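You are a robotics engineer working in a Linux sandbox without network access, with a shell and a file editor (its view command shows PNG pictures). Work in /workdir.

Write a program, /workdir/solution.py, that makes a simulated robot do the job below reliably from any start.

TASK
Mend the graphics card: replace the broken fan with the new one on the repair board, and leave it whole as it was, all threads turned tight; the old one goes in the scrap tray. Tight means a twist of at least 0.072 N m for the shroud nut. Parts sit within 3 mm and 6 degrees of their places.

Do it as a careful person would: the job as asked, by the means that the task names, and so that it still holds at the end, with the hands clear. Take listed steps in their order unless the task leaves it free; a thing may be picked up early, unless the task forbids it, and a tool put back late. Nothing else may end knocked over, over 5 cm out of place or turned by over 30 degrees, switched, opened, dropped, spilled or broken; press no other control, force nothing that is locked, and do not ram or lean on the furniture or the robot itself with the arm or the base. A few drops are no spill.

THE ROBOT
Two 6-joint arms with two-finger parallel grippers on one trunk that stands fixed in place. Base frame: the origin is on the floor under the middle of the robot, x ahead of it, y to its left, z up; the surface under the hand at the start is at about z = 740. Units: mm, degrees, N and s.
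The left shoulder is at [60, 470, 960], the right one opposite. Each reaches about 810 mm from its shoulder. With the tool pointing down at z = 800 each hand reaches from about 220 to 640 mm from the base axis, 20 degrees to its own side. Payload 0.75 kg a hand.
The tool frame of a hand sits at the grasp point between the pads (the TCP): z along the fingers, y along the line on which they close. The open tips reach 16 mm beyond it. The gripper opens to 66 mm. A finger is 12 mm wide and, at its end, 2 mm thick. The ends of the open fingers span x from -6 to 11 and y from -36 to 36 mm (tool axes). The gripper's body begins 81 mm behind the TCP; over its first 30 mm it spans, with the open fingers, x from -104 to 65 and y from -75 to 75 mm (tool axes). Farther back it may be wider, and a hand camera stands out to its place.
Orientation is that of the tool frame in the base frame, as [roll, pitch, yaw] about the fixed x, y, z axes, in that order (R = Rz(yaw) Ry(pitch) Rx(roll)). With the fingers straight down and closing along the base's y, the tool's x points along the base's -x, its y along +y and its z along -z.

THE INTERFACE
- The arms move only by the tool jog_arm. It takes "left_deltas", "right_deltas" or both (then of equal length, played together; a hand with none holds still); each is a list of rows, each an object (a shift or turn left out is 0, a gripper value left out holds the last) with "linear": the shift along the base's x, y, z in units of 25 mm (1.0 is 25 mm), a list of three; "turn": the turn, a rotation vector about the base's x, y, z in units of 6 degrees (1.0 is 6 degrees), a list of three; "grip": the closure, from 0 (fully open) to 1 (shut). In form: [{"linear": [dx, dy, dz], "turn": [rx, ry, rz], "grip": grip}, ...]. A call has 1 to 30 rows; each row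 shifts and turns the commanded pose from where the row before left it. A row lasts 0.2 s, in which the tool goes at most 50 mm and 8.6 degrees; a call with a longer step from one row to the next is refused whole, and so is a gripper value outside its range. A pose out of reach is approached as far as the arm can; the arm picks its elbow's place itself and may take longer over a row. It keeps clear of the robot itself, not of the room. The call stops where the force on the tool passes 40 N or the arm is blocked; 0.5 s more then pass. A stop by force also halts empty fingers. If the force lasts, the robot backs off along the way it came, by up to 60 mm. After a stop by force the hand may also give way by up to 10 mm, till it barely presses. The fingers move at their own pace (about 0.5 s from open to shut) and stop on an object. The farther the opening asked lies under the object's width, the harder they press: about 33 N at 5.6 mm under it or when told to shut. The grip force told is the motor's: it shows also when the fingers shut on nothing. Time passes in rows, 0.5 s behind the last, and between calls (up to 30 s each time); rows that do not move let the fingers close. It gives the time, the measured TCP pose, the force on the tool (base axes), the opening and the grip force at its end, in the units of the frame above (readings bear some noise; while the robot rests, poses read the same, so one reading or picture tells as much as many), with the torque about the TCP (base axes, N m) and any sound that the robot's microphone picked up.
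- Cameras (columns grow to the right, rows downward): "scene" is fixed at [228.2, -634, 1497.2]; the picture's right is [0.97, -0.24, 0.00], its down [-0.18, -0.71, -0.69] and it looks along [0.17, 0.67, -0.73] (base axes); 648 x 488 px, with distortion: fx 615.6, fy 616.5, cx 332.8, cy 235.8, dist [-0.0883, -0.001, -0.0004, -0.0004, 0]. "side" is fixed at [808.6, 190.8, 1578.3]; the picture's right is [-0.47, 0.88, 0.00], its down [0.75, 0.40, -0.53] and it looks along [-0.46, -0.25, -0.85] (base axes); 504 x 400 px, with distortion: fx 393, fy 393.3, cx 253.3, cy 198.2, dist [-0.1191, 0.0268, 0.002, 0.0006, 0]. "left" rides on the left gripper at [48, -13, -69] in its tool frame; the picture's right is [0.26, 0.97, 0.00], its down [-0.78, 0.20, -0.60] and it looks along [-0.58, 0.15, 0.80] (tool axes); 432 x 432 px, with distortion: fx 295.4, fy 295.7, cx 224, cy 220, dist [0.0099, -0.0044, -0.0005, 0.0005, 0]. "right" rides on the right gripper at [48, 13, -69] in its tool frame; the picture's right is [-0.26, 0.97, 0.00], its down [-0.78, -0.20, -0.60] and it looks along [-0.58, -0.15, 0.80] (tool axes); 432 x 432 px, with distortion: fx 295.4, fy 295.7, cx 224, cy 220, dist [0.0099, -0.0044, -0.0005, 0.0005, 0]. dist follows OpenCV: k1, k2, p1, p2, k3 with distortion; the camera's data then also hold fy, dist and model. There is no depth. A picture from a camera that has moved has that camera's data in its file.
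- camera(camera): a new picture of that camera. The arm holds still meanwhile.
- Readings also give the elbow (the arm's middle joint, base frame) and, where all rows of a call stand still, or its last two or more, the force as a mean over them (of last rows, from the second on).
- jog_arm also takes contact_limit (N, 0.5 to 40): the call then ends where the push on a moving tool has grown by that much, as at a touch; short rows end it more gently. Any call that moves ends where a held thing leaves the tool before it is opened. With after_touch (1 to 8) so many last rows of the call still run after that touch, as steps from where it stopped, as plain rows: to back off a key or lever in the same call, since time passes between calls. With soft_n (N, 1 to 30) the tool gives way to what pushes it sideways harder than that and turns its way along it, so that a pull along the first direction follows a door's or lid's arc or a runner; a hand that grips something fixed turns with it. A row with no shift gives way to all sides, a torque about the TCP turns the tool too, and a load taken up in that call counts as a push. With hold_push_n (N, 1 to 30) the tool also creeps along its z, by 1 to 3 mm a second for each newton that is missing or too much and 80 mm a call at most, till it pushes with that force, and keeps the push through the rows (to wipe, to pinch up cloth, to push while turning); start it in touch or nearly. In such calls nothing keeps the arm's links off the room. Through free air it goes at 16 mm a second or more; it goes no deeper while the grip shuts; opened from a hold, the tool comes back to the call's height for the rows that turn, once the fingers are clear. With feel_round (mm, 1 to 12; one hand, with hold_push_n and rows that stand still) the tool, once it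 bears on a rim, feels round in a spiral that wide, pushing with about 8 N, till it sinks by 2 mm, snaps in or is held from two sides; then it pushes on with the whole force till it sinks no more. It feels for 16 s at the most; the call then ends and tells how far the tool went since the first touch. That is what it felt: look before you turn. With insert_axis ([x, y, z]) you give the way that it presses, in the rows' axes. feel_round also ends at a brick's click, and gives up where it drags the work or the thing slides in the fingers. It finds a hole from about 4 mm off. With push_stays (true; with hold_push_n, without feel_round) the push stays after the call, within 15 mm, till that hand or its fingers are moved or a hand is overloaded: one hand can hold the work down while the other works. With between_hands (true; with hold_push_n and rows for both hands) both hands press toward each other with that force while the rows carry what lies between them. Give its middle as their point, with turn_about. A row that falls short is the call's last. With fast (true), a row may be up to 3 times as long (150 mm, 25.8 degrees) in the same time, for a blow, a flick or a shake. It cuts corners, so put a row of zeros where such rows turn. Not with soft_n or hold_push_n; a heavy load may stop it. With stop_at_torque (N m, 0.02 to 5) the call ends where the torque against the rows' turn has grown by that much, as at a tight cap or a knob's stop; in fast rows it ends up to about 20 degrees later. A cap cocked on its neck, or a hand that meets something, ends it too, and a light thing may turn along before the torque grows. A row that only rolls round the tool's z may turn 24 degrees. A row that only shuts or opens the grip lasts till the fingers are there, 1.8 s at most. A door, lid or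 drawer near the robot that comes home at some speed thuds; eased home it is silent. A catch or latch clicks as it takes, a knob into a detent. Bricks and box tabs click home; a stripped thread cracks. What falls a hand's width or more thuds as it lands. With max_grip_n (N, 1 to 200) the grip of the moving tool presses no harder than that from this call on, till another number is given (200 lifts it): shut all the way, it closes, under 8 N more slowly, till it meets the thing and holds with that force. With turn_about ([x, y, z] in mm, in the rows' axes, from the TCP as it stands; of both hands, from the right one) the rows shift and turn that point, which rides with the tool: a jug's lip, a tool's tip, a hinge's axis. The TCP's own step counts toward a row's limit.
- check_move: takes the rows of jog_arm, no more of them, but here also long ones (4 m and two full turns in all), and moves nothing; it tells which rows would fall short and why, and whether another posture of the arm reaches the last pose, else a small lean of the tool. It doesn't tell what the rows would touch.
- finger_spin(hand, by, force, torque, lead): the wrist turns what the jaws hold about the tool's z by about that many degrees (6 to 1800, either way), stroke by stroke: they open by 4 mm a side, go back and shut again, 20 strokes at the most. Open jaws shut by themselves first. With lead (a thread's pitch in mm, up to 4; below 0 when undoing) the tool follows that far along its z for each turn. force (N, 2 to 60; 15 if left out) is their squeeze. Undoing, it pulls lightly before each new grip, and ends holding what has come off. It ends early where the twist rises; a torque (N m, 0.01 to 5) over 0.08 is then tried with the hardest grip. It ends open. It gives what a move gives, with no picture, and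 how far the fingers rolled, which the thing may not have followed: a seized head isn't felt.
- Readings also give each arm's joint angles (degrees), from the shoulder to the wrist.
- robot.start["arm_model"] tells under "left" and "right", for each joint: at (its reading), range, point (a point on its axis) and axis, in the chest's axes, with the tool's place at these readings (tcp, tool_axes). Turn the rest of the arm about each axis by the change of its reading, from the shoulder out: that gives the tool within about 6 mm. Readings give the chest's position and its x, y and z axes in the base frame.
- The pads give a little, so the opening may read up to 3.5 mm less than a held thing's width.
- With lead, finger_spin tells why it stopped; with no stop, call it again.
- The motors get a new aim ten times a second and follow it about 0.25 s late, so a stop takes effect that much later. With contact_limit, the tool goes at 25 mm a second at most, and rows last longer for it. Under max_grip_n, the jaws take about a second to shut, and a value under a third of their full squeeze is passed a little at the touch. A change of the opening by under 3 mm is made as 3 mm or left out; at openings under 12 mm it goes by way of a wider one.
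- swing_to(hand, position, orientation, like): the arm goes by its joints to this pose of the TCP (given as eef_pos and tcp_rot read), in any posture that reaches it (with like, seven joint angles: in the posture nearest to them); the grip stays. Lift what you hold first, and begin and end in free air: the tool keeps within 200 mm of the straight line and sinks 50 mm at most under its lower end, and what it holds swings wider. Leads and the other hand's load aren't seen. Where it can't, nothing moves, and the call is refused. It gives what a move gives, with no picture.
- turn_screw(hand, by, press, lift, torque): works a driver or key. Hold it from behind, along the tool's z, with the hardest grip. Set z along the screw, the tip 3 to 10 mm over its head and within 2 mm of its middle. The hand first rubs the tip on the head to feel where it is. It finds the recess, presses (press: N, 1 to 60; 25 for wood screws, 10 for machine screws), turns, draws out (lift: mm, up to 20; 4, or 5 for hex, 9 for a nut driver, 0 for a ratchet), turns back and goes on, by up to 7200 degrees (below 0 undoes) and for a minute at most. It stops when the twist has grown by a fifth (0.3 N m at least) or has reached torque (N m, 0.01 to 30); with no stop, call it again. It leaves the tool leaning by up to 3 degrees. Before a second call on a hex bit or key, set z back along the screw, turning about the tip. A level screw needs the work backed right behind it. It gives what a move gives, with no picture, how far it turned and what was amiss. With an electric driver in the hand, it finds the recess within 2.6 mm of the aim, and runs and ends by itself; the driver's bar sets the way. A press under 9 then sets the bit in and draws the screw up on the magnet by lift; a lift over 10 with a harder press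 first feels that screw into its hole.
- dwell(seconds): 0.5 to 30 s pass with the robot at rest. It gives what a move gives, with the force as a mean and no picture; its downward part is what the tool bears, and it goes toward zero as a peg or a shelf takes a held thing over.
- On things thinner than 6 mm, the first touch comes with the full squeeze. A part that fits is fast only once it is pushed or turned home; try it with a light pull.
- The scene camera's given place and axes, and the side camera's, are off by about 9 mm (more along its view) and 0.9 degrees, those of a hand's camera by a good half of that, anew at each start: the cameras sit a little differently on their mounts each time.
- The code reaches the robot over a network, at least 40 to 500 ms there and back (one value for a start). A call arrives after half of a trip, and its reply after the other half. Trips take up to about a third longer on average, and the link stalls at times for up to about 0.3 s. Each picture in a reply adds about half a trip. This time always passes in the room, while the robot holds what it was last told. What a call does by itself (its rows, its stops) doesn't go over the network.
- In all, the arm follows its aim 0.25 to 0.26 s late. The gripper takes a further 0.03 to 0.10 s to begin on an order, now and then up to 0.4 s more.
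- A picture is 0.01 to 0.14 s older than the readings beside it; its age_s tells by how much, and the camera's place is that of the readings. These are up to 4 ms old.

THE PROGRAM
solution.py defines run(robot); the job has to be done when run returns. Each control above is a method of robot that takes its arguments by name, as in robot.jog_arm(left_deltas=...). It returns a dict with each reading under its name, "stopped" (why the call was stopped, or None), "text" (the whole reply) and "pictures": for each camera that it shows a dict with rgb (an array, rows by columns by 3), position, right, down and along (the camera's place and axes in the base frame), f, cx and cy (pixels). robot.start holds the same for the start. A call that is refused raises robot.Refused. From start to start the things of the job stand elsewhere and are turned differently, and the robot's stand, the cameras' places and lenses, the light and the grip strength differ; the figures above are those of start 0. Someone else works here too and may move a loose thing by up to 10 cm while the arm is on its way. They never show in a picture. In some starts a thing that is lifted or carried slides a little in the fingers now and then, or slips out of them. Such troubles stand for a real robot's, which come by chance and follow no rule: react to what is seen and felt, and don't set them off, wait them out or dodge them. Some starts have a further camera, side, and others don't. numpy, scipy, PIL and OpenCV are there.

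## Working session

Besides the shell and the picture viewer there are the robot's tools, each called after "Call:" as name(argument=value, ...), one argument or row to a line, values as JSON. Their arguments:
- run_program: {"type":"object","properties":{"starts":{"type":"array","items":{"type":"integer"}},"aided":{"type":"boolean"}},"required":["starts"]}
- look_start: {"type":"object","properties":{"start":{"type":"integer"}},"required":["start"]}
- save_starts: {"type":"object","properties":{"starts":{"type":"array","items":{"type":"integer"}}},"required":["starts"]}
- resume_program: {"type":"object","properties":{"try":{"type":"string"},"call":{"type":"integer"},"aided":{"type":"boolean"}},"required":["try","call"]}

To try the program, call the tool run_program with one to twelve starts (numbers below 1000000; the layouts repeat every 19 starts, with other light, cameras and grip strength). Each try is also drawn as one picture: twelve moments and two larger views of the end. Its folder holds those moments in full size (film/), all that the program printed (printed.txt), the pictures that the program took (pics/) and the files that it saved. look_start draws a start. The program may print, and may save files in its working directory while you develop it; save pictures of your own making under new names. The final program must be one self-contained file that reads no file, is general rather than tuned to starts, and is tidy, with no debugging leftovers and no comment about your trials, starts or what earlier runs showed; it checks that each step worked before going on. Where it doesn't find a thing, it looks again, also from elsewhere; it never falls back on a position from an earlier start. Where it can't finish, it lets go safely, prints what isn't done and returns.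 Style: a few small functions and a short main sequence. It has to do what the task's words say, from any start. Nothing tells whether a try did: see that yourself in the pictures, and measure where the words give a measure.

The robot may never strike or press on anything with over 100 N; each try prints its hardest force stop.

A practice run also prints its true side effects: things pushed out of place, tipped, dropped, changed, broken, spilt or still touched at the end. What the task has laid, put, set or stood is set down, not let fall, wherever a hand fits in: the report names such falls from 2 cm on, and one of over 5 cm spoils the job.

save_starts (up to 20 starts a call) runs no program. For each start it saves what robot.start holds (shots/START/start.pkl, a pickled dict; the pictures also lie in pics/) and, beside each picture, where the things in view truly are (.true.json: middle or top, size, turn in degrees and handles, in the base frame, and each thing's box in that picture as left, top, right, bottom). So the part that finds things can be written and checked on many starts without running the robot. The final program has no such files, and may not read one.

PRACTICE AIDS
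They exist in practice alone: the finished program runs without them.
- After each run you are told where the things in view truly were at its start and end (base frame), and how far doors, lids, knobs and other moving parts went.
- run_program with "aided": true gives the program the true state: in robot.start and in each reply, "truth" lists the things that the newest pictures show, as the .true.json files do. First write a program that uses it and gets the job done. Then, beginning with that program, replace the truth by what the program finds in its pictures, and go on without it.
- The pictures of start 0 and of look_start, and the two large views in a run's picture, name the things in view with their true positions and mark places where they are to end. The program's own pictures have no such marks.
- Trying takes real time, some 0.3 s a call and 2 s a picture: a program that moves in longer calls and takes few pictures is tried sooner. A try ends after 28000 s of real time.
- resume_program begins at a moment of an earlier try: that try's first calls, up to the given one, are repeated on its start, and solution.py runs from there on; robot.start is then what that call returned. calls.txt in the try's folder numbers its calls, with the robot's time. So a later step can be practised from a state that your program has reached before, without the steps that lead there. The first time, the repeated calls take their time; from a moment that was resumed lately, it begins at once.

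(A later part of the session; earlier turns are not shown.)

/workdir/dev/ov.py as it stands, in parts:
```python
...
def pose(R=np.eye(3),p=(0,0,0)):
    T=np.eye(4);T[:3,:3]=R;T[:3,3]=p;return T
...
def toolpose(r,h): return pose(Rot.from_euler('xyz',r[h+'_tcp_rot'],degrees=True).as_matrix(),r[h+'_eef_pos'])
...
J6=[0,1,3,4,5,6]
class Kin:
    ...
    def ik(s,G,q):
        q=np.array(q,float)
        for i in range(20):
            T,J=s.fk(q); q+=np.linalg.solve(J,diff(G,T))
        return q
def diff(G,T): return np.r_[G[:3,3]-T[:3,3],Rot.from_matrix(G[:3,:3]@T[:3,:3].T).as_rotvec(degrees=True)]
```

```bash
cd /workdir; head -70 runs/004*/printed.txt | cut -c1-220; grep ^go runs/004*/printed.txt | tail -20
```

```text
  steer n 9 err [ 0.4  0.6 -4.5  0.6  0.3  0. ] dq  off [-0.08 -0.44  0.89 -0.18 -0.65 -0.05] band [0.2  1.   0.55 0.2  0.3  0.25] None
go left [ 300.  330. 1000.] 1 [ 0.4  0.6 -4.5  0.6  0.3  0. ]
  steer n 7 err [ 1.2  0.1 -4.6 -0.3  0.7 -0. ] dq  off [ 0.02 -0.11  0.6   0.24 -0.49  0.06] band [0.2  1.   0.55 0.2  0.3  0.25] None
go right [ 300. -330. 1000.] 1 [ 1.2  0.1 -4.6 -0.3  0.7 -0. ]
  steer n 10 err [ 0.1 -0.6  6.  -0.7 -0.2  0.1] dq  off [ 0.15  0.14 -0.55 -0.01 -0.15  0.2 ] band [0.2  1.   0.55 0.2  0.3  0.25] None
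go left [253. 122. 889.] 1 [ 0.1 -0.6  6.  -0.7 -0.2  0.1]
  steer n 5 err [ 1.9 -2.2  4.4 -0.5 -0.5  0. ] dq  off [ 0.21  0.86 -1.18 -0.02  0.39  0.31] band [0.2  1.   0.55 0.2  0.3  0.25] None
  steer n 1 err [-1.8  1.5 -1.9  0.   0.3  0.1] dq [ 0.01  0.13 -1.47 -0.5   0.53  0.03] off [ 0.14 -1.27  0.29  0.07 -0.14  0.29] band [0.2  1.   0.55 0.06 0.3  0.25] None
  steer n 1 err [ -1.1    1.2  -16.7    1.8    1.     0.02] dq [-0.02 -2.31  1.16  0.2  -0.78  0.02] off [0.12 1.04 0.23 0.14 0.04 0.27] band [0.2  0.05 0.39 0.1  0.13 0.25] None
  steer n 1 err [ -0.6    1.6  -16.5    1.9    0.9    0.01] dq [ 0.02  0.    0.03  0.14 -0.08 -0.01] off [ 0.08  2.08 -0.74  0.04  0.55  0.21] band [0.2  0.05 0.39 0.1  0.13 0.25] None
  steer n 1 err [-0.3 -0.4  1.  -0.3 -0.  -0. ] dq [ 0.01  2.24 -0.52 -0.2   0.65  0.07] off [ 0.06 -0.16 -0.22  0.04 -0.1   0.21] band [0.2  0.05 0.31 0.05 0.05 0.25] None
go left [293.  12. 899.] 5 [-0.3 -0.4  1.  -0.3 -0.  -0. ]
  steer n 1 err [ 0.2 -1.2  3.3 -0.4 -0.1  0. ] dq [-0.01  0.02  0.41  0.04 -0.3  -0.02] off [ 0.04 -0.28  0.06  0.15  0.02 -0.27] band [0.2  0.05 0.18 0.05 0.05 0.25] None
go left [293.  12. 899.] 1 [ 0.2 -1.2  3.3 -0.4 -0.1  0. ]
  steer n 6 err [-0.8  -0.5  -0.7  -0.   -0.78 -0.1 ] dq  off [ 0.17 -0.27  0.34 -0.66 -0.61  0.18] band [0.2  0.05 0.18 0.05 0.05 0.25] None
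go left [293.  12. 899.] 1 [-0.8  -0.5  -0.7  -0.   -0.78 -0.1 ]
  steer n 6 err [ 0.8   0.8  -1.8   0.02 -0.71  0.3 ] dq  off [ 0.33 -0.26  0.91 -0.7  -0.87  0.32] band [0.2  0.05 0.18 0.05 0.05 0.25] None
go left [293.  12. 899.] 1 [ 0.8   0.8  -1.8   0.02 -0.71  0.3 ]
  steer n 6 err [ 0.2   0.    1.9  -0.31  0.26  0.  ] dq  off [ 0.04 -0.25  0.16  0.33  0.01 -0.  ] band [0.2  0.05 0.18 0.05 0.05 0.25] None
go left [293.  12. 899.] 1 [ 0.2   0.    1.9  -0.31  0.26  0.  ]
  steer n 6 err [-1.6 -1.7  1.7 -0.8  0.6 -0.5] dq  off [-0.3  -0.31  0.3   0.97 -0.36 -0.57] band [0.2  0.05 0.18 0.05 0.05 0.25] None
go left [293.  12. 899.] 1 [-1.6 -1.7  1.7 -0.8  0.6 -0.5]
  steer n 6 err [-1.1  -0.2   0.3  -0.46  0.4  -0.  ] dq  off [-0.3  -0.31  0.59  0.63 -0.42  0.02] band [0.2  0.05 0.18 0.05 0.05 0.25] None
go left [293.  12. 899.] 1 [-1.1  -0.2   0.3  -0.46  0.4  -0.  ]
  steer n 6 err [-0.2  -0.3   0.3  -0.72  0.53 -0.1 ] dq  off [-0.48 -0.33  0.62  0.87 -0.61 -0.31] band [0.2  0.05 0.18 0.05 0.05 0.25] None
go left [293.  12. 899.] 1 [-0.2  -0.3   0.3  -0.72  0.53 -0.1 ]
  steer n 2 err [ 2.2 -1.1  7.3 -1.1 -0.4  0.3] dq  off [-0.44 -1.02  0.38  0.24 -0.43  0.23] band [0.2  0.05 0.18 0.05 0.05 0.25] None
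  steer n 1 err [ 1.5  0.4  0.9 -0.2 -0.  -0.1] dq [-0.02 -0.85  0.17  0.09 -0.3   0.34] off [-0.42 -0.17  0.21  0.15 -0.13 -0.18] band [0.2  0.05 0.18 0.05 0.05 0.25] None
  steer n 1 err [-1.2  0.4 -0.5  0.1  0.2  0.4] dq [-0.27 -0.11 -0.1  -0.03 -0.15 -0.75] off [-0.15 -0.06  0.25  0.19  0.02  0.14] band [0.2  0.05 0.05 0.05 0.05 0.05] None
  steer n 1 err [1.6 0.1 0.5 0.  0.1 0.4] dq [ 0.26 -0.13  0.43  0.04 -0.17  0.24] off [-0.01  0.08 -0.26  0.15  0.29  0.21] band [0.1  0.05 0.05 0.05 0.05 0.13] None
  steer n 1 err [ 1.1 -0.3  0.6 -0.1 -0.  -0.3] dq [-0.09  0.07 -0.11  0.04  0.17  0.59] off [-0.21  0.09 -0.25  0.1   0.12 -0.31] band [0.1  0.05 0.15 0.05 0.08 0.13] None
go left [293.  41. 859.] 5 [ 1.1 -0.3  0.6 -0.1 -0.  -0.3]
  steer n 1 err [ -1.5    2.   -13.2    1.3    0.6    0.29] dq [-0.2   0.57  1.35  0.17 -3.43 -0.87] off [-0.01  1.65  0.04 -0.07 -0.15  0.3 ] band [0.05 0.85 0.09 0.05 0.12 0.05] None
  steer n 1 err [-0.9 -0.2 -1.7  0.4 -0.1  0. ] dq [-0.13  1.31  0.07  0.2  -0.25  0.07] off [ 0.27  1.15 -0.27 -0.37  0.06  0.41] band [0.05 0.85 0.09 0.05 0.12 0.05] None
  steer n 1 err [ 1.7 -1.9  3.2 -0.6 -0.2 -0.1] dq [ 0.33  0.53  0.08 -0.44  0.31  0.63] off [-0.06  0.61 -0.35  0.07 -0.01 -0.22] band [0.05 0.85 0.09 0.05 0.05 0.05] None
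  steer n 1 err [ 0.4  0.1  1.  -0.3 -0.  -0.1] dq [-0.01 -0.   -0.47 -0.04  0.11  0.01] off [-0.16 -1.09  0.12  0.21 -0.3  -0.33] band [0.05 0.85 0.05 0.05 0.05 0.05] None
  steer n 1 err [ 0.2  0.5 -0.8 -0.1  0.1 -0.1] dq [-0.   -0.22  0.02  0.01 -0.02 -0.  ] off [-0.15 -0.87  0.25  0.2  -0.28 -0.32] band [0.05 0.86 0.05 0.05 0.05 0.05] None
go left [293.  41. 834.] 5 [ 0.2  0.5 -0.8 -0.1  0.1 -0.1]
  steer n 3 err [-0.1  -0.6   1.9   0.4  -0.1   0.47] dq  off [ 0.13  1.27 -1.16 -0.17  1.13  0.54] band [0.05 0.86 0.05 0.05 0.05 0.05] None
  steer n 1 err [-0.8 -0.2 -0.1  0.1 -0.  -0. ] dq [-0.01  0.35 -1.03 -0.1   0.95  0.4 ] off [ 0.15  0.92 -0.13 -0.07  0.17  0.14] band [0.05 0.86 0.05 0.05 0.05 0.05] None
  steer n 1 err [-0.7  -0.6  -0.1  -0.3  -0.1  -0.03] dq [ 0.02  0.31 -0.53 -0.07  0.63 -0.01] off [ 0.13  0.61  0.4   0.01 -0.45  0.15] band [0.05 0.86 0.05 0.05 0.05 0.05] None
  steer n 1 err [ 0.4   1.9   0.4  -0.    0.1  -0.07] dq [ 0.22  0.21 -0.37  0.01 -0.17  0.29] off [-0.09 -1.32  0.87  0.09 -0.4  -0.14] band [0.05 0.86 0.05 0.05 0.22 0.05] None
  steer n 1 err [ -1.1    5.   -16.     1.7    0.78  -0.1 ] dq [-0.04 -1.91  0.21  0.06 -0.14 -0.01] off [-0.15  0.58  0.66  0.02 -0.43 -0.24] band [0.05 0.14 0.36 0.05 0.22 0.05] None
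go left [293.   3. 834.] 5 [ -1.1    5.   -16.     1.7    0.78  -0.1 ]
  steer n 13 err [ 0.7  -0.3  -1.1  -1.3  -3.1  -0.06] dq  off [ 0.72 -1.86  3.69 -2.19 -4.43  1.3 ] band [0.05 0.14 0.36 0.05 0.22 0.05] None
  steer n 1 err [-0.6 -0.5 -1.   0.2 -0.4 -0. ] dq [ 0.52 -1.83  3.34 -1.77 -4.1   0.94] off [ 0.3  -0.03  0.35 -0.52 -0.34  0.46] band [0.18 0.14 0.36 0.29 0.22 0.26] None
  steer n 1 err [-1.9 -0.5  0.1  0.3  0.3  0. ] dq [ 0.09 -0.09  0.39 -0.62 -0.7   0.3 ] off [ 0.34  0.34 -0.14 -0.15  0.37  0.37] band [0.18 0.14 0.36 0.29 0.22 0.26] None
  steer n 1 err [ 1.1  1.3 -3.1  0.2 -0.2 -0.2] dq [ 0.23  0.05 -0.73  0.43  1.    0.29] off [ 0.11  0.29 -0.01  0.   -0.18  0.08] band [0.18 0.14 0.18 0.15 0.05 0.26] None
  steer n 1 err [-1.2  0.2 -2.   0.2  0.1  0.3] dq [-0.18 -0.01  0.24 -0.28 -0.36 -0.59] off [-0.07  0.3   0.29 -0.15 -0.1   0.15] band [0.12 0.14 0.24 0.15 0.07 0.05] None
go left [293.   3. 849.] 5 [-1.2  0.2 -2.   0.2  0.1  0.3]
  steer n 2 err [-0.1 -1.1  0.2 -0.3 -0.1 -0.2] dq  off [-0.07 -0.19  0.28 -0.01 -0.38 -0.23] band [0.12 0.14 0.24 0.15 0.07 0.05] None
  steer n 1 err [ 0.9 -0.1  0.1 -0.1  0.1 -0. ] dq [ 0.19 -0.11  0.17 -0.09 -0.34  0.03] off [-0.02 -0.08  0.11  0.3  -0.04 -0.26] band [0.05 0.14 0.24 0.15 0.07 0.05] None
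  steer n 1 err [ 0.6  1.3 -1.1  0.2 -0.   0.4] dq [-0.05  0.   -0.26  0.26  0.04 -0.57] off [-0.15  0.19 -0.1   0.04 -0.07  0.3 ] band [0.05 0.14 0.17 0.09 0.07 0.05] None
  steer n 1 err [ 0.3  0.6  0.2  0.4 -0.1  0.1] dq [-0.14 -0.04  0.36  0.21 -0.44  0.06] off [-0.    0.24 -0.06 -0.41  0.38  0.35] band [0.05 0.14 0.06 0.09 0.07 0.05] None
  steer n 1 err [-1.3 -1.3  0.1 -0.2  0.3 -0. ] dq [-0.01  0.04 -0.09 -0.72  0.39  0.42] off [ 0.11  0.2  -0.2   0.31  0.11 -0.07] band [0.05 0.14 0.06 0.05 0.09 0.05] None
go left [293.  41. 834.] 5 [-1.3 -1.3  0.1 -0.2  0.3 -0. ]
  steer n 5 err [ 0.2   1.6   5.3  -0.76 -0.7   0.23] dq  off [ 0.09 -1.23  0.86 -0.53 -0.55  0.69] band [0.05 0.14 0.06 0.05 0.09 0.05] None
  steer n 1 err [-2.6   1.5  -3.9   0.37  0.7   0.04] dq [ 0.02 -1.18  0.46 -1.   -0.7   0.72] off [ 0.07 -0.05  0.52  0.47 -0.04 -0.04] band [0.05 0.14 0.29 0.05 0.06 0.05] None
  steer n 1 err [ 0.4   0.4  -0.9   0.19 -0.1  -0.03] dq [ 0.02 -0.01  0.41  0.7   0.06 -0.1 ] off [ 0.04  0.23  0.34 -0.13  0.06 -0.03] band [0.05 0.14 0.29 0.05 0.06 0.05] None
  steer n 1 err [ 0.9  -0.4   0.7  -0.09 -0.2   0.17] dq [ 0.01  0.04  0.22  0.   -0.03 -0.19] off [ 0.01  0.19  0.12 -0.23  0.06  0.17] band [0.05 0.14 0.29 0.05 0.06 0.05] None
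  steer n 1 err [-0.7   0.3  -1.7   0.09  0.3   0.13] dq [ 0.01 -0.07 -0.24 -0.42 -0.02  0.16] off [-0.01  0.26 -0.22  0.19  0.08  0.09] band [0.05 0.14 0.26 0.05 0.06 0.07] None
go left [323.  32. 939.] 5 [-0.7   0.3  -1.7   0.09  0.3   0.13]
  steer n 14 err [  1.5   -0.4  -11.     0.31  -1.9   -0.89] dq  off [ 0.56  0.9   0.67 -1.95 -2.28  0.5 ] band [0.05 0.14 0.26 0.05 0.06 0.07] None
  steer n 1 err [ 0.2 -0.1 -0.9 -0.  -0.5  0.2] dq [ 0.45  0.8   0.67 -1.51 -1.88 -0.02] off [ 0.21  0.1   0.51 -0.54 -0.53  0.66] band [0.13 0.14 0.38 0.29 0.3  0.07] None
  steer n 1 err [-1.4 -0.2 -0.7 -0.1  0.2  0.2] dq [ 0.1  -0.02  0.07 -0.74 -0.31  0.44] off [ 0.2  -0.16  0.57 -0.04 -0.45  0.22] band [0.13 0.14 0.38 0.29 0.3  0.15] None
  steer n 1 err [ 1.5  1.3 -0.4 -0.  -0.  -0.2] dq [ 0.29  0.02  0.03  0.25 -0.04  0.58] off [-0.1  -0.14  0.54  0.29 -0.42 -0.28] band [0.13 0.14 0.38 0.29 0.3  0.15] None
  steer n 1 err [ 0.4 -1.1  2.3  0.1 -0.3 -0.1] dq [-0.38  0.    0.58  0.35 -0.52 -0.64] off [ 0.02 -0.18 -0.04 -0.14  0.11  0.06] band [0.06 0.14 0.38 0.29 0.3  0.05] None
go left [293.  41. 834.] 5 [ 0.4 -1.1  2.3  0.1 -0.3 -0.1]
  steer n 2 err [-0.8 -2.8  0.2 -0.3  0.2  0. ] dq  off [ 0.15  0.43 -0.97  0.04  0.41  0.02] band [0.06 0.14 0.38 0.29 0.3  0.05] None
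  steer n 1 err [-0.3  0.8  0.8  0.1 -0.2 -0.3] dq [ 0.02  0.53 -0.87  0.58  0.16  0.11] off [ 0.13 -0.1  -0.1   0.05  0.25 -0.1 ] band [0.06 0.14 0.38 0.17 0.3  0.05] None
go left [293.   3. 834.] 5 [ 1.  -0.5  2.6 -0.5  0.4  0.1]
go left [ 300.  330. 1000.] 1 [-0.5  4.2 -4.5 -1.1  0.   0.3]
go right [ 253. -178.  889.] 1 [-0.4  2.4  5.   0.9 -0.3  0.1]
go right [293. -68. 899.] 5 [ 0.4  0.3 -0.6 -0.   0.   0.1]
go right [293. -68. 899.] 1 [-0.6 -1.  -0.1  0.   0.  -0.3]
go right [293. -68. 899.] 1 [0.   1.4  1.4  0.99 0.87 0.2 ]
go right [293. -68. 899.] 1 [-0.8  -1.   -1.1   0.55  0.91 -0.2 ]
go right [293. -68. 899.] 1 [ 1.8  -0.6   0.7   0.01 -0.92  0.2 ]
go right [293. -68. 899.] 1 [ 0.1 -0.5  1.2 -0.2 -0.8 -0.6]
go right [293. -68. 899.] 1 [-0.5   0.5   0.   -0.22 -0.83  0.4 ]
go right [293. -68. 899.] 1 [-0.3   1.1  -0.7   0.02 -1.02  0.  ]
go right [293. -97. 859.] 5 [ 0.2  0.8  0.7  0.1  0.1 -0.1]
go right [293. -97. 834.] 5 [-0.8 -0.6 -1.2 -0.2  0.2 -0.1]
go right [293. -59. 834.] 5 [ 0.9   0.5  -1.   -0.1  -0.29  0.08]
go right [293. -59. 849.] 5 [-0.5  0.1  0.  -0.1  0.   0.2]
go right [293. -97. 834.] 5 [-0.1 -0.5  0.1  0.1  0.1 -0.1]
go right [323. -88. 939.] 5 [ 0.3   1.2  -0.4   0.09 -0.1   0.03]
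go right [293. -97. 834.] 5 [-0.7 -0.5 -1.3 -0.2 -0.  -0.1]
go right [293. -59. 834.] 1 [-0.4  0.2  0.  -0.   0.3 -0.2]
go right [ 300. -330. 1000.] 1 [-0.5 -3.4 -3.8  0.8  0.3  0.2]
```

```bash
cd /workdir; cat > dev/an1.py <<'EOF'
import sys; sys.path.insert(0,'dev')
from ov import *
import matplotlib; matplotlib.use('Agg'); import matplotlib.pyplot as plt
EOF
python3 dev/an1.py; python3 - <<'EOF'
import sys; sys.path.insert(0,'dev')
from ov import *
np.set_printoptions(precision=2,suppress=True,linewidth=180)
st=pickle.load(open('shots/11/start.pkl','rb')); log=pickle.load(open('runs/004_start11/log.pkl','rb'))
img=np.full((1200,1600,3),255,np.uint8)
for hi,h in enumerate(['left','right']):
    k=Kin(st,h); C=toolpose(st,h); O=[];Q=[]
    for name,a,r in log:
        if name!='jog_arm' or h+'_deltas' not in a: continue
        for row in a[h+'_deltas']:
            C=pose(Rot.from_rotvec(np.array(row.get('turn',[0,0,0]))*6,degrees=True).as_matrix()@C[:3,:3],C[:3,3]+np.array(row.get('linear',[0,0,0]))*25)
        qr=np.array(r[h+'_joint angles'])[J6]
        q=k.ik(toolpose(r,h),qr); qc=k.ik(C,qr)
        O.append(qc-q);Q.append(qr)
    O=np.array(O);Q=np.array(Q);dq=np.r_[np.zeros((1,6)),np.diff(Q,axis=0)]
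    for j in range(6):
        y0=100+200*j;x0=hi*800
        for v in (-1,0,1): cv2.line(img,(x0,y0-v*60),(x0+790,y0-v*60),(200,200,200),1)
        for i in range(len(O)):
            c=(0,0,255) if dq[i,j]>0.15 else (255,0,0) if dq[i,j]<-0.15 else (0,160,0)
            cv2.circle(img,(x0+10+i*9,int(y0-60*O[i,j])),5 if abs(dq[i,j])>3 else 3,c,-1)
cv2.imwrite('a.png',img)
EOF
```

```text
Traceback (most recent call last):
  File "/workdir/dev/an1.py", line 3, in <module>
    import matplotlib; matplotlib.use('Agg'); import matplotlib.pyplot as plt
    ^^^^^^^^^^^^^^^^^
ModuleNotFoundError: No module named 'matplotlib'
```

View /workdir/a.png

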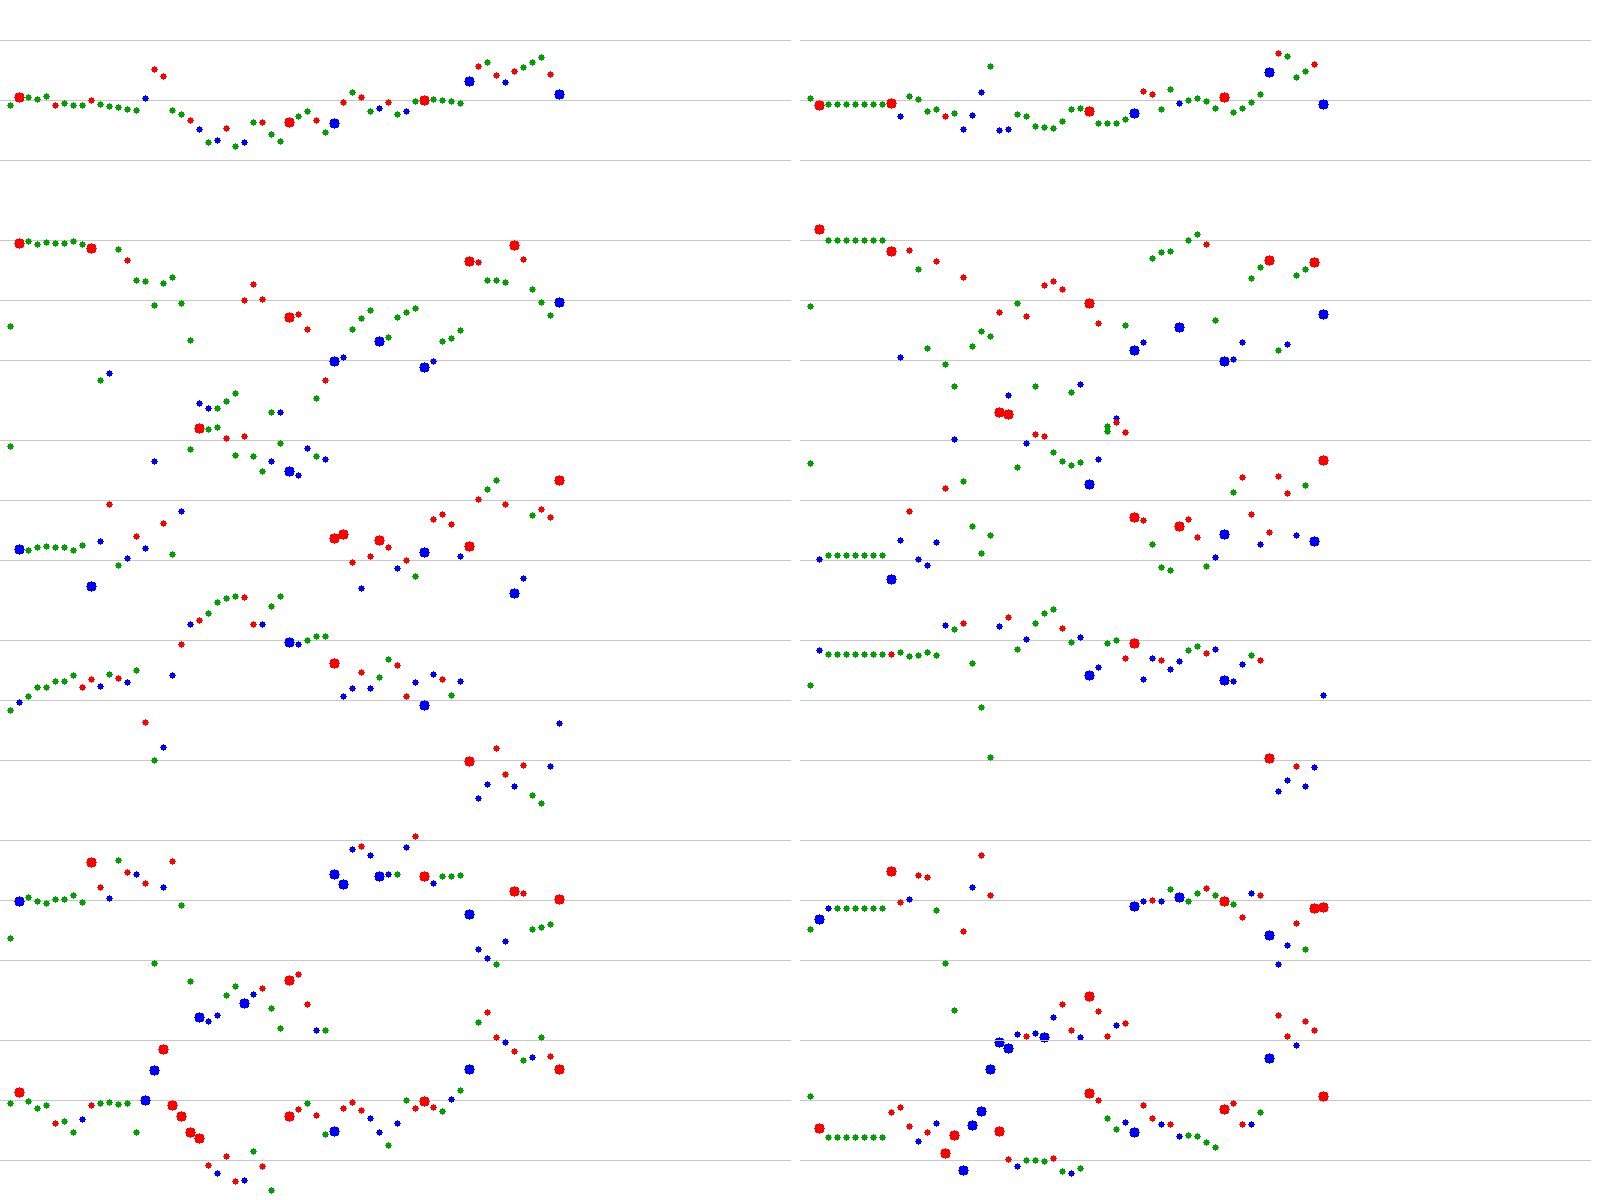

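```bash
cd /workdir; python3 - <<'EOF'
import sys; sys.path.insert(0,'dev')
from ov import *
np.set_printoptions(precision=2,suppress=True,linewidth=180)
st=pickle.load(open('shots/11/start.pkl','rb')); log=pickle.load(open('runs/004_start11/log.pkl','rb'))
for hi,h in enumerate(['left']):
    k=Kin(st,h); C=toolpose(st,h); C[:3,:3]=np.diag([-1,1,-1.]); O=[];Q=[];qp=np.zeros(6)
    print(st[h+'_tcp_rot'])
    for name,a,r in log:
        if name!='jog_arm' or h+'_deltas' not in a: continue
        for row in a[h+'_deltas']:
            C=pose(Rot.from_rotvec(np.array(row.get('turn',[0,0,0]))*6,degrees=True).as_matrix()@C[:3,:3],C[:3,3]+np.array(row.get('linear',[0,0,0]))*25)
        qr=np.array(r[h+'_joint angles'])[J6]
        q=k.ik(toolpose(r,h),qr); qc=k.ik(C,qr)
        print(len(a[h+'_deltas']),'dq',qr-qp,'off',qc-q,'cart',diff(C,toolpose(r,h)),r[h+'_ft_force']);qp=qr
EOF
```

```text
[179.3, -0.5, 179.8]
9 dq [ 30.1 -14.6 116.4   0.4  77.7  30. ] off [-0.35 -0.95  1.39  0.2  -1.4  -0.2 ] cart [-1.36  1.96 -2.48 -0.65 -0.75  0.2 ] [5.6, -2.1, 0.9]
10 dq [ 30.9  30.5 -12.5  -0.6 -16.8  31. ] off [ 0.1   0.46 -0.07 -0.15 -1.14  0.43] cart [ 1.64 -3.39 -2.94 -0.59 -0.48  0.26] [-1.7, 6.1, -0.1]
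1 dq [ 0.   0.   0.  -0.1  0.   0.1] off [ 0.1   0.48 -0.1  -0.05 -1.08  0.28] cart [ 1.34 -3.49 -2.94 -0.59 -0.38  0.16] [-2.6, 5.5, 0.8]
1 dq [0.  0.  0.  0.  0.  0.1] off [ 0.05  0.44 -0.04  0.1  -1.14  0.17] cart [ 1.14 -3.49 -2.94 -0.69 -0.28  0.15] [-2.3, 5.7, 0.6]
1 dq [ 0.   0.   0.  -0.1  0.   0. ] off [ 0.11  0.47 -0.03  0.1  -1.17  0.22] cart [ 0.84 -3.69 -3.14 -0.69 -0.28  0.15] [-3.3, 5.7, 0.3]
1 dq [ 0.2  0.   0.  -0.1  0.   0.2] off [-0.05  0.46 -0.04  0.2  -1.11 -0.08] cart [ 1.44 -3.19 -3.04 -0.69 -0.18  0.05] [-4.2, 6.1, -0.4]
1 dq [0.  0.  0.  0.  0.  0.1] off [-0.01  0.46 -0.04  0.2  -1.11 -0.05] cart [ 1.24 -3.29 -3.04 -0.69 -0.18  0.05] [-3.2, 6.3, 0.6]
1 dq [ 0.   0.   0.  -0.1  0.   0.1] off [-0.04  0.49 -0.09  0.3  -1.04 -0.23] cart [ 1.14 -3.39 -3.04 -0.69 -0.08 -0.05] [-3.1, 6.3, 0.1]
1 dq [ 0.   0.   0.   0.2  0.  -0.2] off [-0.04  0.44 -0.    0.1  -1.17 -0.02] cart [ 1.64 -3.09 -3.04 -0.69 -0.28  0.05] [-3.4, 5.0, 0.8]
5 dq [  1.8  19.7 -35.1   0.7  15.4   1.5] off [ 0.03  0.21 -0.3   0.22 -0.72  0.19] cart [ 0.77 -3.77 -0.31 -0.82 -0.18  0.22] [-4.6, 9.3, -1.3]
1 dq [ 0.   0.1 -1.4 -0.5  0.5  0.1] off [-0.03 -2.    0.47  0.1  -1.15  0.22] cart [ 1.58 -3.27 15.75 -2.43 -1.13  0.27] [2.4, -4.0, -3.2]
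1 dq [ 0.  -2.3  1.1  0.1 -0.8  0. ] off [-0.05 -1.86  1.04  0.3  -1.31  0.25] cart [-0.   -1.21 11.42 -2.03 -0.69  0.36] [6.4, -11.5, 0.4]
1 dq [ 0.   0.   0.1  0.2 -0.1  0. ] off [-0.08  0.2   0.05  0.23 -0.68  0.21] cart [ 0.87 -1.81 -1.95 -0.5   0.01  0.34] [-0.9, 1.5, 1.0]
1 dq [ 0.   2.2 -0.4 -0.2  0.6  0. ] off [-0.11  0.01  0.17  0.16 -0.89  0.23] cart [ 1.4  -1.84 -1.   -0.7  -0.18  0.37] [-5.4, 9.0, -1.0]
1 dq [ 0.   0.1  0.3  0.  -0.2  0. ] off [-0.12 -0.31  0.53  0.36 -0.91 -0.26] cart [ 0.33 -0.94  0.08 -0.78 -0.   -0.05] [1.5, -4.1, 2.0]
6 dq [ -0.4   0.   -0.8   0.8   0.8 -40.5] off [-0.16 -0.24  0.18  0.09 -0.88 -0.09] cart [ 2.11 -1.69  1.26 -0.88 -0.35  0.1 ] [-4.3, 8.0, -0.4]
6 dq [  0.3   0.   -0.2   0.    0.1 -40.1] off [ 0.18 -0.3   1.01 -0.17 -1.48  0.18] cart [-0.62 -1.13 -2.42 -0.61 -0.5  -0.03] [0.5, -0.7, 2.2]
6 dq [ 0.3  0.   0.7 -1.1 -0.9 40.9] off [ 0.23 -0.28  0.59 -0.35 -0.96  0.78] cart [-0.41 -1.13 -0.52 -0.43 -0.59  0.45] [0.2, -0.3, 0.5]
6 dq [-0.1  0.   0.  -0.5  0.3 40.4] off [-0.12 -0.27  0.24  0.26 -0.71  0.21] cart [ 0.88 -1.36  1.18 -0.77 -0.11  0.38] [2.5, -4.7, 1.6]
6 dq [ 0.   0.  -0.3  0.4  0.1 39.5] off [ 0.01 -0.49  0.57  0.25 -0.99  0.34] cart [-0.22 -1.57  1.48 -0.93 -0.19  0.38] [2.8, -4.8, 1.4]
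6 dq [ 0.2  0.   0.  -0.3  0.1 40.4] off [-0.   -0.69  0.86  0.36 -1.38  0.21] cart [-0.42 -1.87  1.78 -1.24 -0.23  0.29] [1.0, -3.6, 0.8]
2 dq [ -1.6  -1.7  12.6   0.6 -10.1   7.8] off [-0.14 -1.67  1.06  0.37 -1.8   0.31] cart [ 1.61 -2.87  9.11 -2.27 -0.84  0.61] [6.9, -10.2, -2.0]
1 dq [ 0.  -0.9  0.1  0.1 -0.3  0.4] off [-0.36 -1.75  1.05  0.48 -1.87 -0.12] cart [ 3.12 -2.47  9.99 -2.47 -0.85  0.43] [4.6, -9.8, -2.1]
1 dq [-0.3 -0.1  0.   0.  -0.3 -0.7] off [-0.32 -1.75  1.11  0.66 -1.79 -0.26] cart [ 2.07 -2.34  9.76 -2.43 -0.65  0.33] [4.8, -10.3, -2.7]
1 dq [ 0.3 -0.1  0.3  0.   0.   0.2] off [-0.12 -1.63  0.9   0.73 -1.45  0.02] cart [ 0.22 -3.05  9.65 -2.24 -0.45  0.44] [6.4, -10.3, -2.6]
1 dq [-0.1  0.   0.   0.   0.   0.6] off [-0.43 -1.5   0.61  0.77 -1.29 -0.4 ] cart [ 2.79 -2.6   9.88 -2.24 -0.43  0.34] [3.0, -6.7, -4.0]
1 dq [-0.2  0.6  1.3  0.3 -3.3 -0.9] off [-0.35  0.04  0.95  0.71 -1.59 -0.31] cart [ 0.75  0.4  -4.72 -0.83  0.25  0.37] [0.6, 0.4, 3.4]
1 dq [-0.1  1.4  0.   0.2 -0.2  0.1] off [-0.02  0.32  0.61  0.27 -1.43  0.17] cart [-0.26 -0.89 -5.52 -0.55 -0.03  0.33] [0.5, 0.2, 3.9]
1 dq [ 0.3  0.5  0.1 -0.5  0.3  0.6] off [-0.02  0.07  0.36  0.28 -1.32 -0.09] cart [ 0.5  -2.33 -2.31 -0.9  -0.2   0.07] [-4.2, 7.6, 1.7]
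1 dq [ 0.   0.  -0.4  0.   0.1  0. ] off [-0.23 -1.82  0.53  0.56 -1.67 -0.48] cart [ 3.35 -5.62 13.2  -2.83 -0.99  0.01] [1.2, -2.3, -4.6]
1 dq [ 0.  -0.2  0.   0.   0.   0. ] off [-0.34 -1.83  0.83  0.73 -2.   -0.76] cart [ 3.45 -4.92 11.94 -2.94 -0.89 -0.09] [3.2, -6.4, -3.9]
3 dq [  4.1  17.5 -31.3  -5.8  27.    4.2] off [-0.08 -0.11  0.21  0.18 -1.06  0.22] cart [ 1.27 -2.55 -0.8  -0.96 -0.26  0.23] [-4.8, 11.5, 1.2]
1 dq [ 0.   0.4 -1.1 -0.2  1.   0.4] off [ 0.02 -0.05  0.13  0.15 -0.94  0.32] cart [ 0.48 -2.77 -0.91 -0.85 -0.28  0.23] [-5.6, 13.3, 0.7]
1 dq [ 0.   0.4 -0.7  0.   0.8  0. ] off [ 0.1  -0.3   0.58  0.21 -1.45  0.42] cart [-0.27 -3.39 -1.01 -1.16 -0.37  0.2 ] [-5.7, 13.3, 0.4]
1 dq [ 0.2  0.1 -0.1  0.  -0.4  0.3] off [-0.04 -2.42  1.41  0.28 -1.87  0.23] cart [ 1.53 -4.9  14.5  -2.75 -0.94  0.12] [6.8, -15.3, -2.8]
1 dq [ 0.  -1.9  0.2  0.  -0.1  0. ] off [-0.25 -2.48  1.72  0.27 -1.89 -0.08] cart [ 2.61 -2.54 13.75 -2.53 -0.79  0.02] [7.3, -14.3, -1.9]
13 dq [ -3.2  -9.6  17.2   8.4 -16.8 -94.5] off [-0.35 -1.68  0.55  0.51 -0.97 -0.28] cart [ 3.07 -2.62 12.64 -2.1  -0.55  0.26] [5.6, -9.9, -2.3]
1 dq [ 0.5 -1.9  3.4 -1.8 -4.2  0.9] off [ 0.01 -1.57  0.56 -0.08 -1.12  0.15] cart [ 1.93 -3.33 11.63 -1.87 -1.03  0.13] [6.0, -11.4, -2.6]
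1 dq [ 0.1  0.   0.3 -0.6 -0.5  0.3] off [ 0.17 -1.11  0.09  0.05 -0.54  0.26] cart [ 0.04 -3.85  9.74 -1.42 -0.65  0.11] [4.4, -6.7, -2.5]
1 dq [ 0.2  0.  -0.7  0.4  0.9  0.2] off [ 0.1  -0.93 -0.31  0.32 -0.49  0.11] cart [ 0.43 -5.34 10.15 -1.69 -0.5   0.12] [-1.6, 2.2, -3.2]
1 dq [-0.1  0.   0.3 -0.3 -0.4 -0.5] off [-0.15 -0.8   0.2   0.06 -0.64 -0.02] cart [ 2.27 -1.85  6.32 -1.13 -0.51  0.15] [3.2, -6.5, -1.0]
2 dq [-2.  -5.  12.6 -0.1 -7.2 -1.4] off [-0.11 -1.22  0.3   0.25 -0.9  -0.25] cart [ 2.02 -3.45  9.04 -1.71 -0.68 -0.03] [6.5, -10.1, -3.0]
1 dq [ 0.2 -0.1  0.2  0.  -0.3  0. ] off [-0.01 -1.16  0.17  0.57 -0.88 -0.47] cart [ 0.65 -4.78  9.14 -1.88 -0.45 -0.2 ] [5.5, -9.8, -4.0]
1 dq [ 0.   0.  -0.2  0.3  0.  -0.5] off [-0.2  -0.82 -0.17  0.47 -0.88 -0.11] cart [ 3.04 -4.93  7.9  -1.84 -0.53  0.3 ] [0.0, -0.7, -2.5]
1 dq [-0.2  0.   0.2  0.2 -0.3  0. ] off [-0.15 -0.73 -0.04 -0.05 -0.43  0.29] cart [ 2.84 -2.22  6.5  -1.03 -0.61  0.42] [5.4, -7.9, -2.1]
1 dq [ 0.   0.   0.  -0.7  0.3  0.4] off [ 0.01 -0.67 -0.3   0.17 -0.24  0.16] cart [ 1.38 -3.81  7.14 -1.13 -0.44  0.22] [1.9, -4.0, -3.8]
5 dq [  4.6  -7.2  -5.7 -18.8   6.4  10. ] off [ 0.04 -1.68  0.15 -0.43 -0.86  0.5 ] cart [ 1.75 -2.49 14.92 -2.17 -1.27  0.04] [0.5, -2.2, -4.1]
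1 dq [ 0.  -1.1  0.5 -1.  -0.7  0.6] off [ 0.07 -1.57  0.69  0.07 -0.98  0.41] cart [-0.88 -1.11 10.44 -1.85 -0.59  0.  ] [6.5, -11.3, -0.2]
1 dq [0.  0.  0.4 0.7 0.  0. ] off [ 0.06 -1.23  0.77 -0.   -0.85  0.34] cart [-0.84 -0.2   6.94 -1.3  -0.45 -0.02] [3.6, -8.9, -0.3]
1 dq [ 0.   0.   0.2  0.   0.  -0.2] off [ 0.03 -1.19  0.61 -0.28 -0.85  0.55] cart [ 0.45 -0.51  7.75 -1.37 -0.74  0.14] [2.2, -6.7, -0.1]
1 dq [ 0.   0.  -0.3 -0.4  0.   0.1] off [ 0.01 -1.05  0.08 -0.05 -0.84  0.7 ] cart [ 0.88 -2.67  9.26 -1.86 -0.68  0.36] [-1.2, 0.5, -3.5]
14 dq [  -5.2    7.6    3.8   21.8   -3.3 -101.2] off [-0.04  0.58 -0.64 -0.08 -0.4  -0.03] cart [ 2.44 -3.11 -1.96 -0.37 -0.29 -0.01] [-4.1, 7.5, 0.1]
1 dq [ 0.5  0.8  0.7 -1.6 -1.9  0.1] off [ 0.22  0.55  0.12 -0.68 -0.99  0.7 ] cart [ 0.94 -1.22 -5.26  0.01 -0.68  0.18] [0.7, -0.7, 3.4]
1 dq [ 0.1  0.   0.  -0.7 -0.3  0.4] off [ 0.28  0.26  0.31 -0.44 -1.15  0.86] cart [-0.17 -1.96 -3.59 -0.34 -0.61  0.37] [0.5, -1.1, 2.3]
1 dq [ 0.3  0.   0.1  0.3 -0.1  0.5] off [ 0.06  0.26  0.46  0.16 -1.26  0.43] cart [-0.32 -1.44 -4.34 -0.54 -0.14  0.45] [1.0, 0.4, 2.6]
1 dq [-0.3  0.   0.6  0.3 -0.5 -0.5] off [-0.06  0.22  0.04 -0.28 -0.86  0.35] cart [ 2.3  -1.35 -2.03 -0.41 -0.5   0.28] [2.3, -1.5, 2.1]
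2 dq [  2.    6.  -11.7  -0.7   5.7   2.2] off [ 0.15  0.81 -1.38 -0.52 -0.09  0.35] cart [ 3.02 -5.24 -0.63 -0.38 -0.73  0.01] [-3.7, 9.8, 0.6]
1 dq [ 0.   0.6 -0.9  0.6  0.3  0. ] off [ 0.22  0.58 -1.11 -0.18 -0.12  0.21] cart [ 1.   -5.28  0.17 -0.52 -0.44 -0.08] [-4.3, 9.9, 0.3]
1 dq [ 0.   0.   0.  -0.1  0.  -0.2] off [ 0.3   0.08 -0.09 -0.67 -0.7   0.23] cart [ 0.74 -2.74 -0.24 -0.37 -0.87 -0.31] [1.2, -0.6, 1.5]
1 dq [ 0.   0.   0.2  0.  -0.1 -0.1] off [ 0.39 -0.14  0.01 -0.81 -0.68  0.58] cart [ 0.32 -2.78  1.26 -0.4  -1.04 -0.12] [1.5, -4.1, 1.0]
1 dq [ 0.4  0.   0.3 -0.7 -0.1  0.7] off [ 0.1  -0.36 -0.11 -0.19 -0.65  0.26] cart [ 1.38 -3.41  3.86 -0.93 -0.65  0.08] [3.0, -5.2, -0.5]
15 dq [-32.2 -55.1  44.7  -0.3  10.6  57.5] off [-0.14 -0.57  0.81 -0.05 -0.75  0.41] cart [-0.85  1.53 -1.34 -0.23 -0.47  0.53] [4.9, -4.1, -0.1]
```

```bash
cd /workdir; python3 - <<'EOF'
import sys; sys.path.insert(0,'dev')
from ov import *
log=pickle.load(open('runs/004_start11/log.pkl','rb'))
sh=[(a,p) for n,a,p in log if n=='shot']
print([(a['side'],a['tag'],a['width']) for a,p in sh])
idx=[6,1,3,4,28,23,25,26]
W=np.zeros((2*486,4*486,3),np.uint8)
for i,k in enumerate(idx):
    im=(255*(sh[k][1]['rgb']/255.)**0.6).astype(np.uint8)
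    W[(i//4)*486:(i//4+1)*486,(i%4)*486:(i%4+1)*486]=cv2.resize(im,(486,486),interpolation=cv2.INTER_CUBIC)
cv2.imwrite('a.png',W[...,::-1])
EOF
```

```text
[('left', 'grip', 55.9), ('left', 'grip', 46.0), ('left', 'grip', 36.1), ('left', 'grip', 25.8), ('left', 'grip', 16.0), ('left', 'grip', 6.1), ('left', 'grip', 66.1), ('left', 'roll', 66.1), ('left', 'roll', 66.1), ('left', 'roll', 66.1), ('left', 'roll', 66.1), ('left', 'roll', 66.1), ('left', 'roll', 66.1), ('left', 'roll', 66.1), ('left', 'pose', 66.1), ('left', 'pose', 66.1), ('left', 'pose', 66.1), ('left', 'pose', 66.1), ('left', 'pose', 66.1), ('left', 'pose', 66.1), ('left', 'pose', 66.1), ('left', 'pose', 66.1), ('right', 'grip', 55.9), ('right', 'grip', 46.0), ('right', 'grip', 36.1), ('right', 'grip', 25.8), ('right', 'grip', 17.1), ('right', 'grip', 6.1), ('right', 'grip', 65.7), ('right', 'roll', 65.7), ('right', 'roll', 65.7), ('right', 'roll', 65.7), ('right', 'roll', 65.7), ('right', 'roll', 65.7), ('right', 'roll', 65.7), ('right', 'roll', 65.7), ('right', 'pose', 65.7), ('right', 'pose', 65.7), ('right', 'pose', 65.7), ('right', 'pose', 65.7), ('right', 'pose', 65.7), ('right', 'pose', 65.7), ('right', 'pose', 65.7), ('right', 'pose', 65.7)]
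```

View /workdir/a.png

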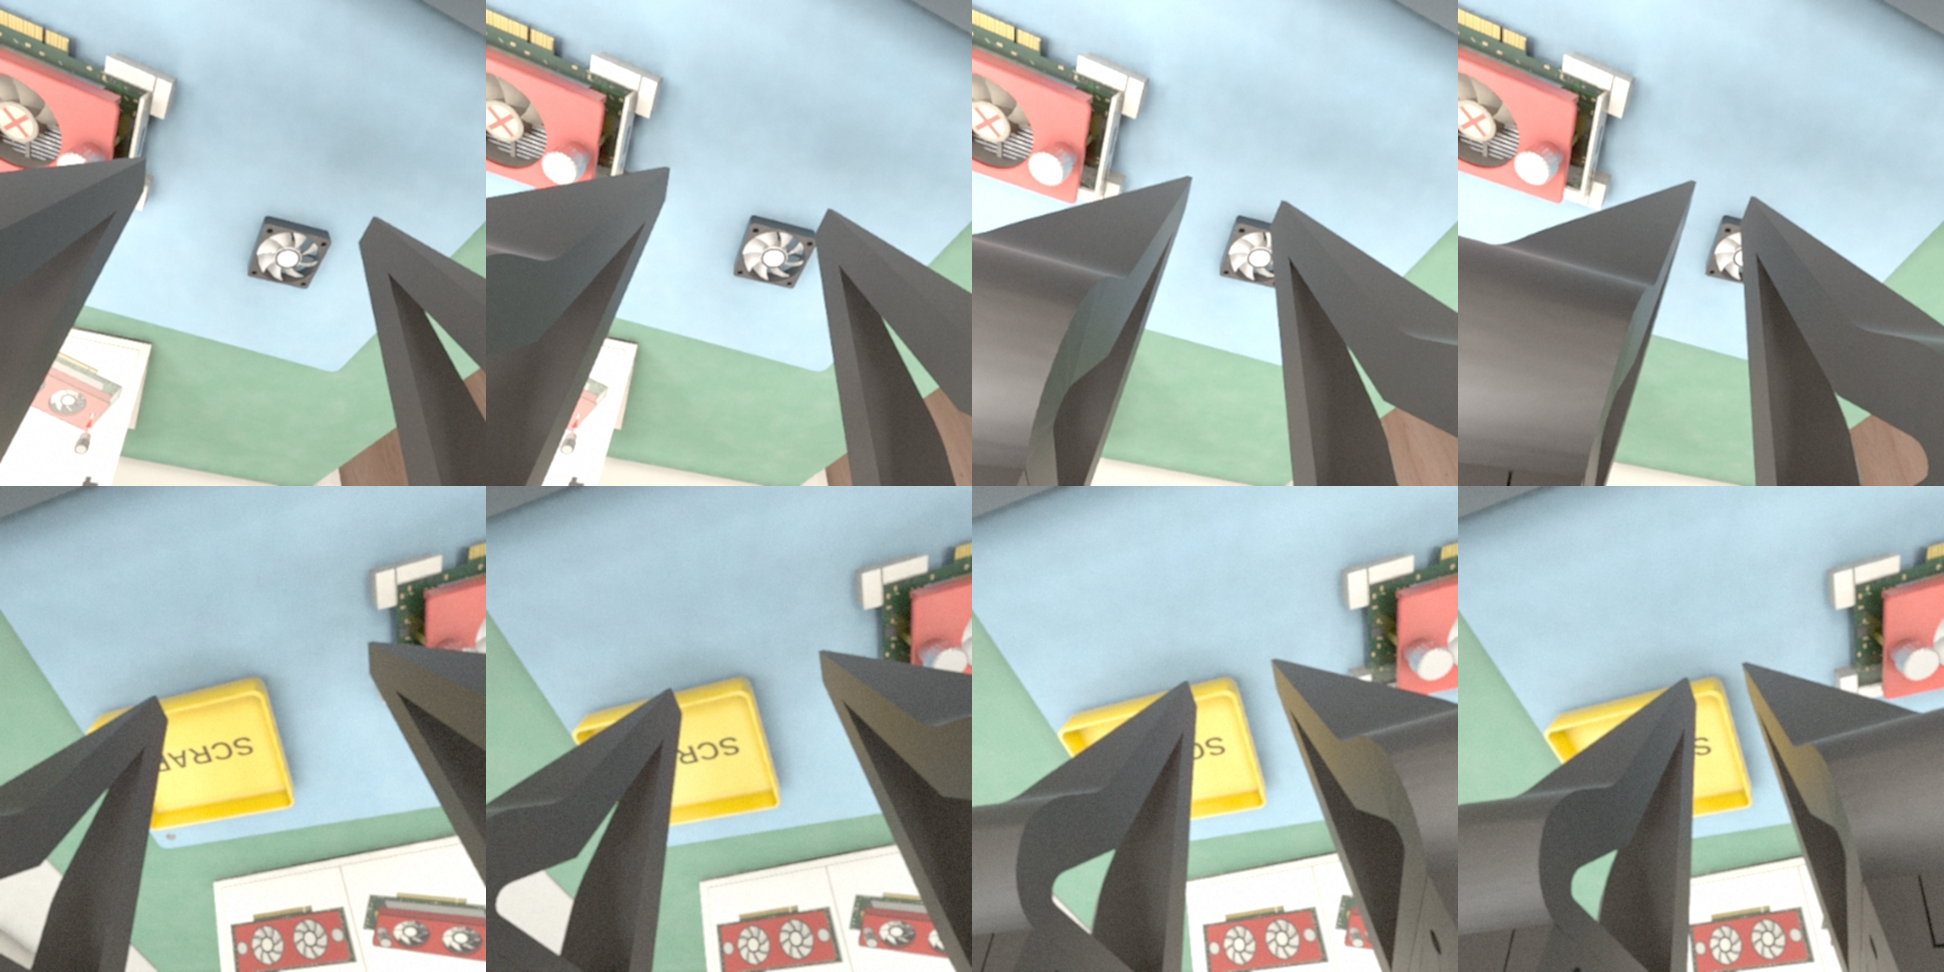

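```bash
cd /workdir; python3 - <<'EOF'
import sys; sys.path.insert(0,'dev')
from ov import *
log=pickle.load(open('runs/004_start11/log.pkl','rb'))
sh=[(a,p) for n,a,p in log if n=='shot']
idx=[7,20,21,41,42,43]
W=np.zeros((2*640,3*640,3),np.uint8)
for i,k in enumerate(idx):
    im=sh[k][1]['rgb'][:300,60:360]
    W[(i//3)*640:(i//3+1)*640,(i%3)*640:(i%3+1)*640]=cv2.resize(im,(640,640),interpolation=cv2.INTER_CUBIC)
cv2.imwrite('a.png',W[...,::-1])
EOF
```

```text
(no output)
```

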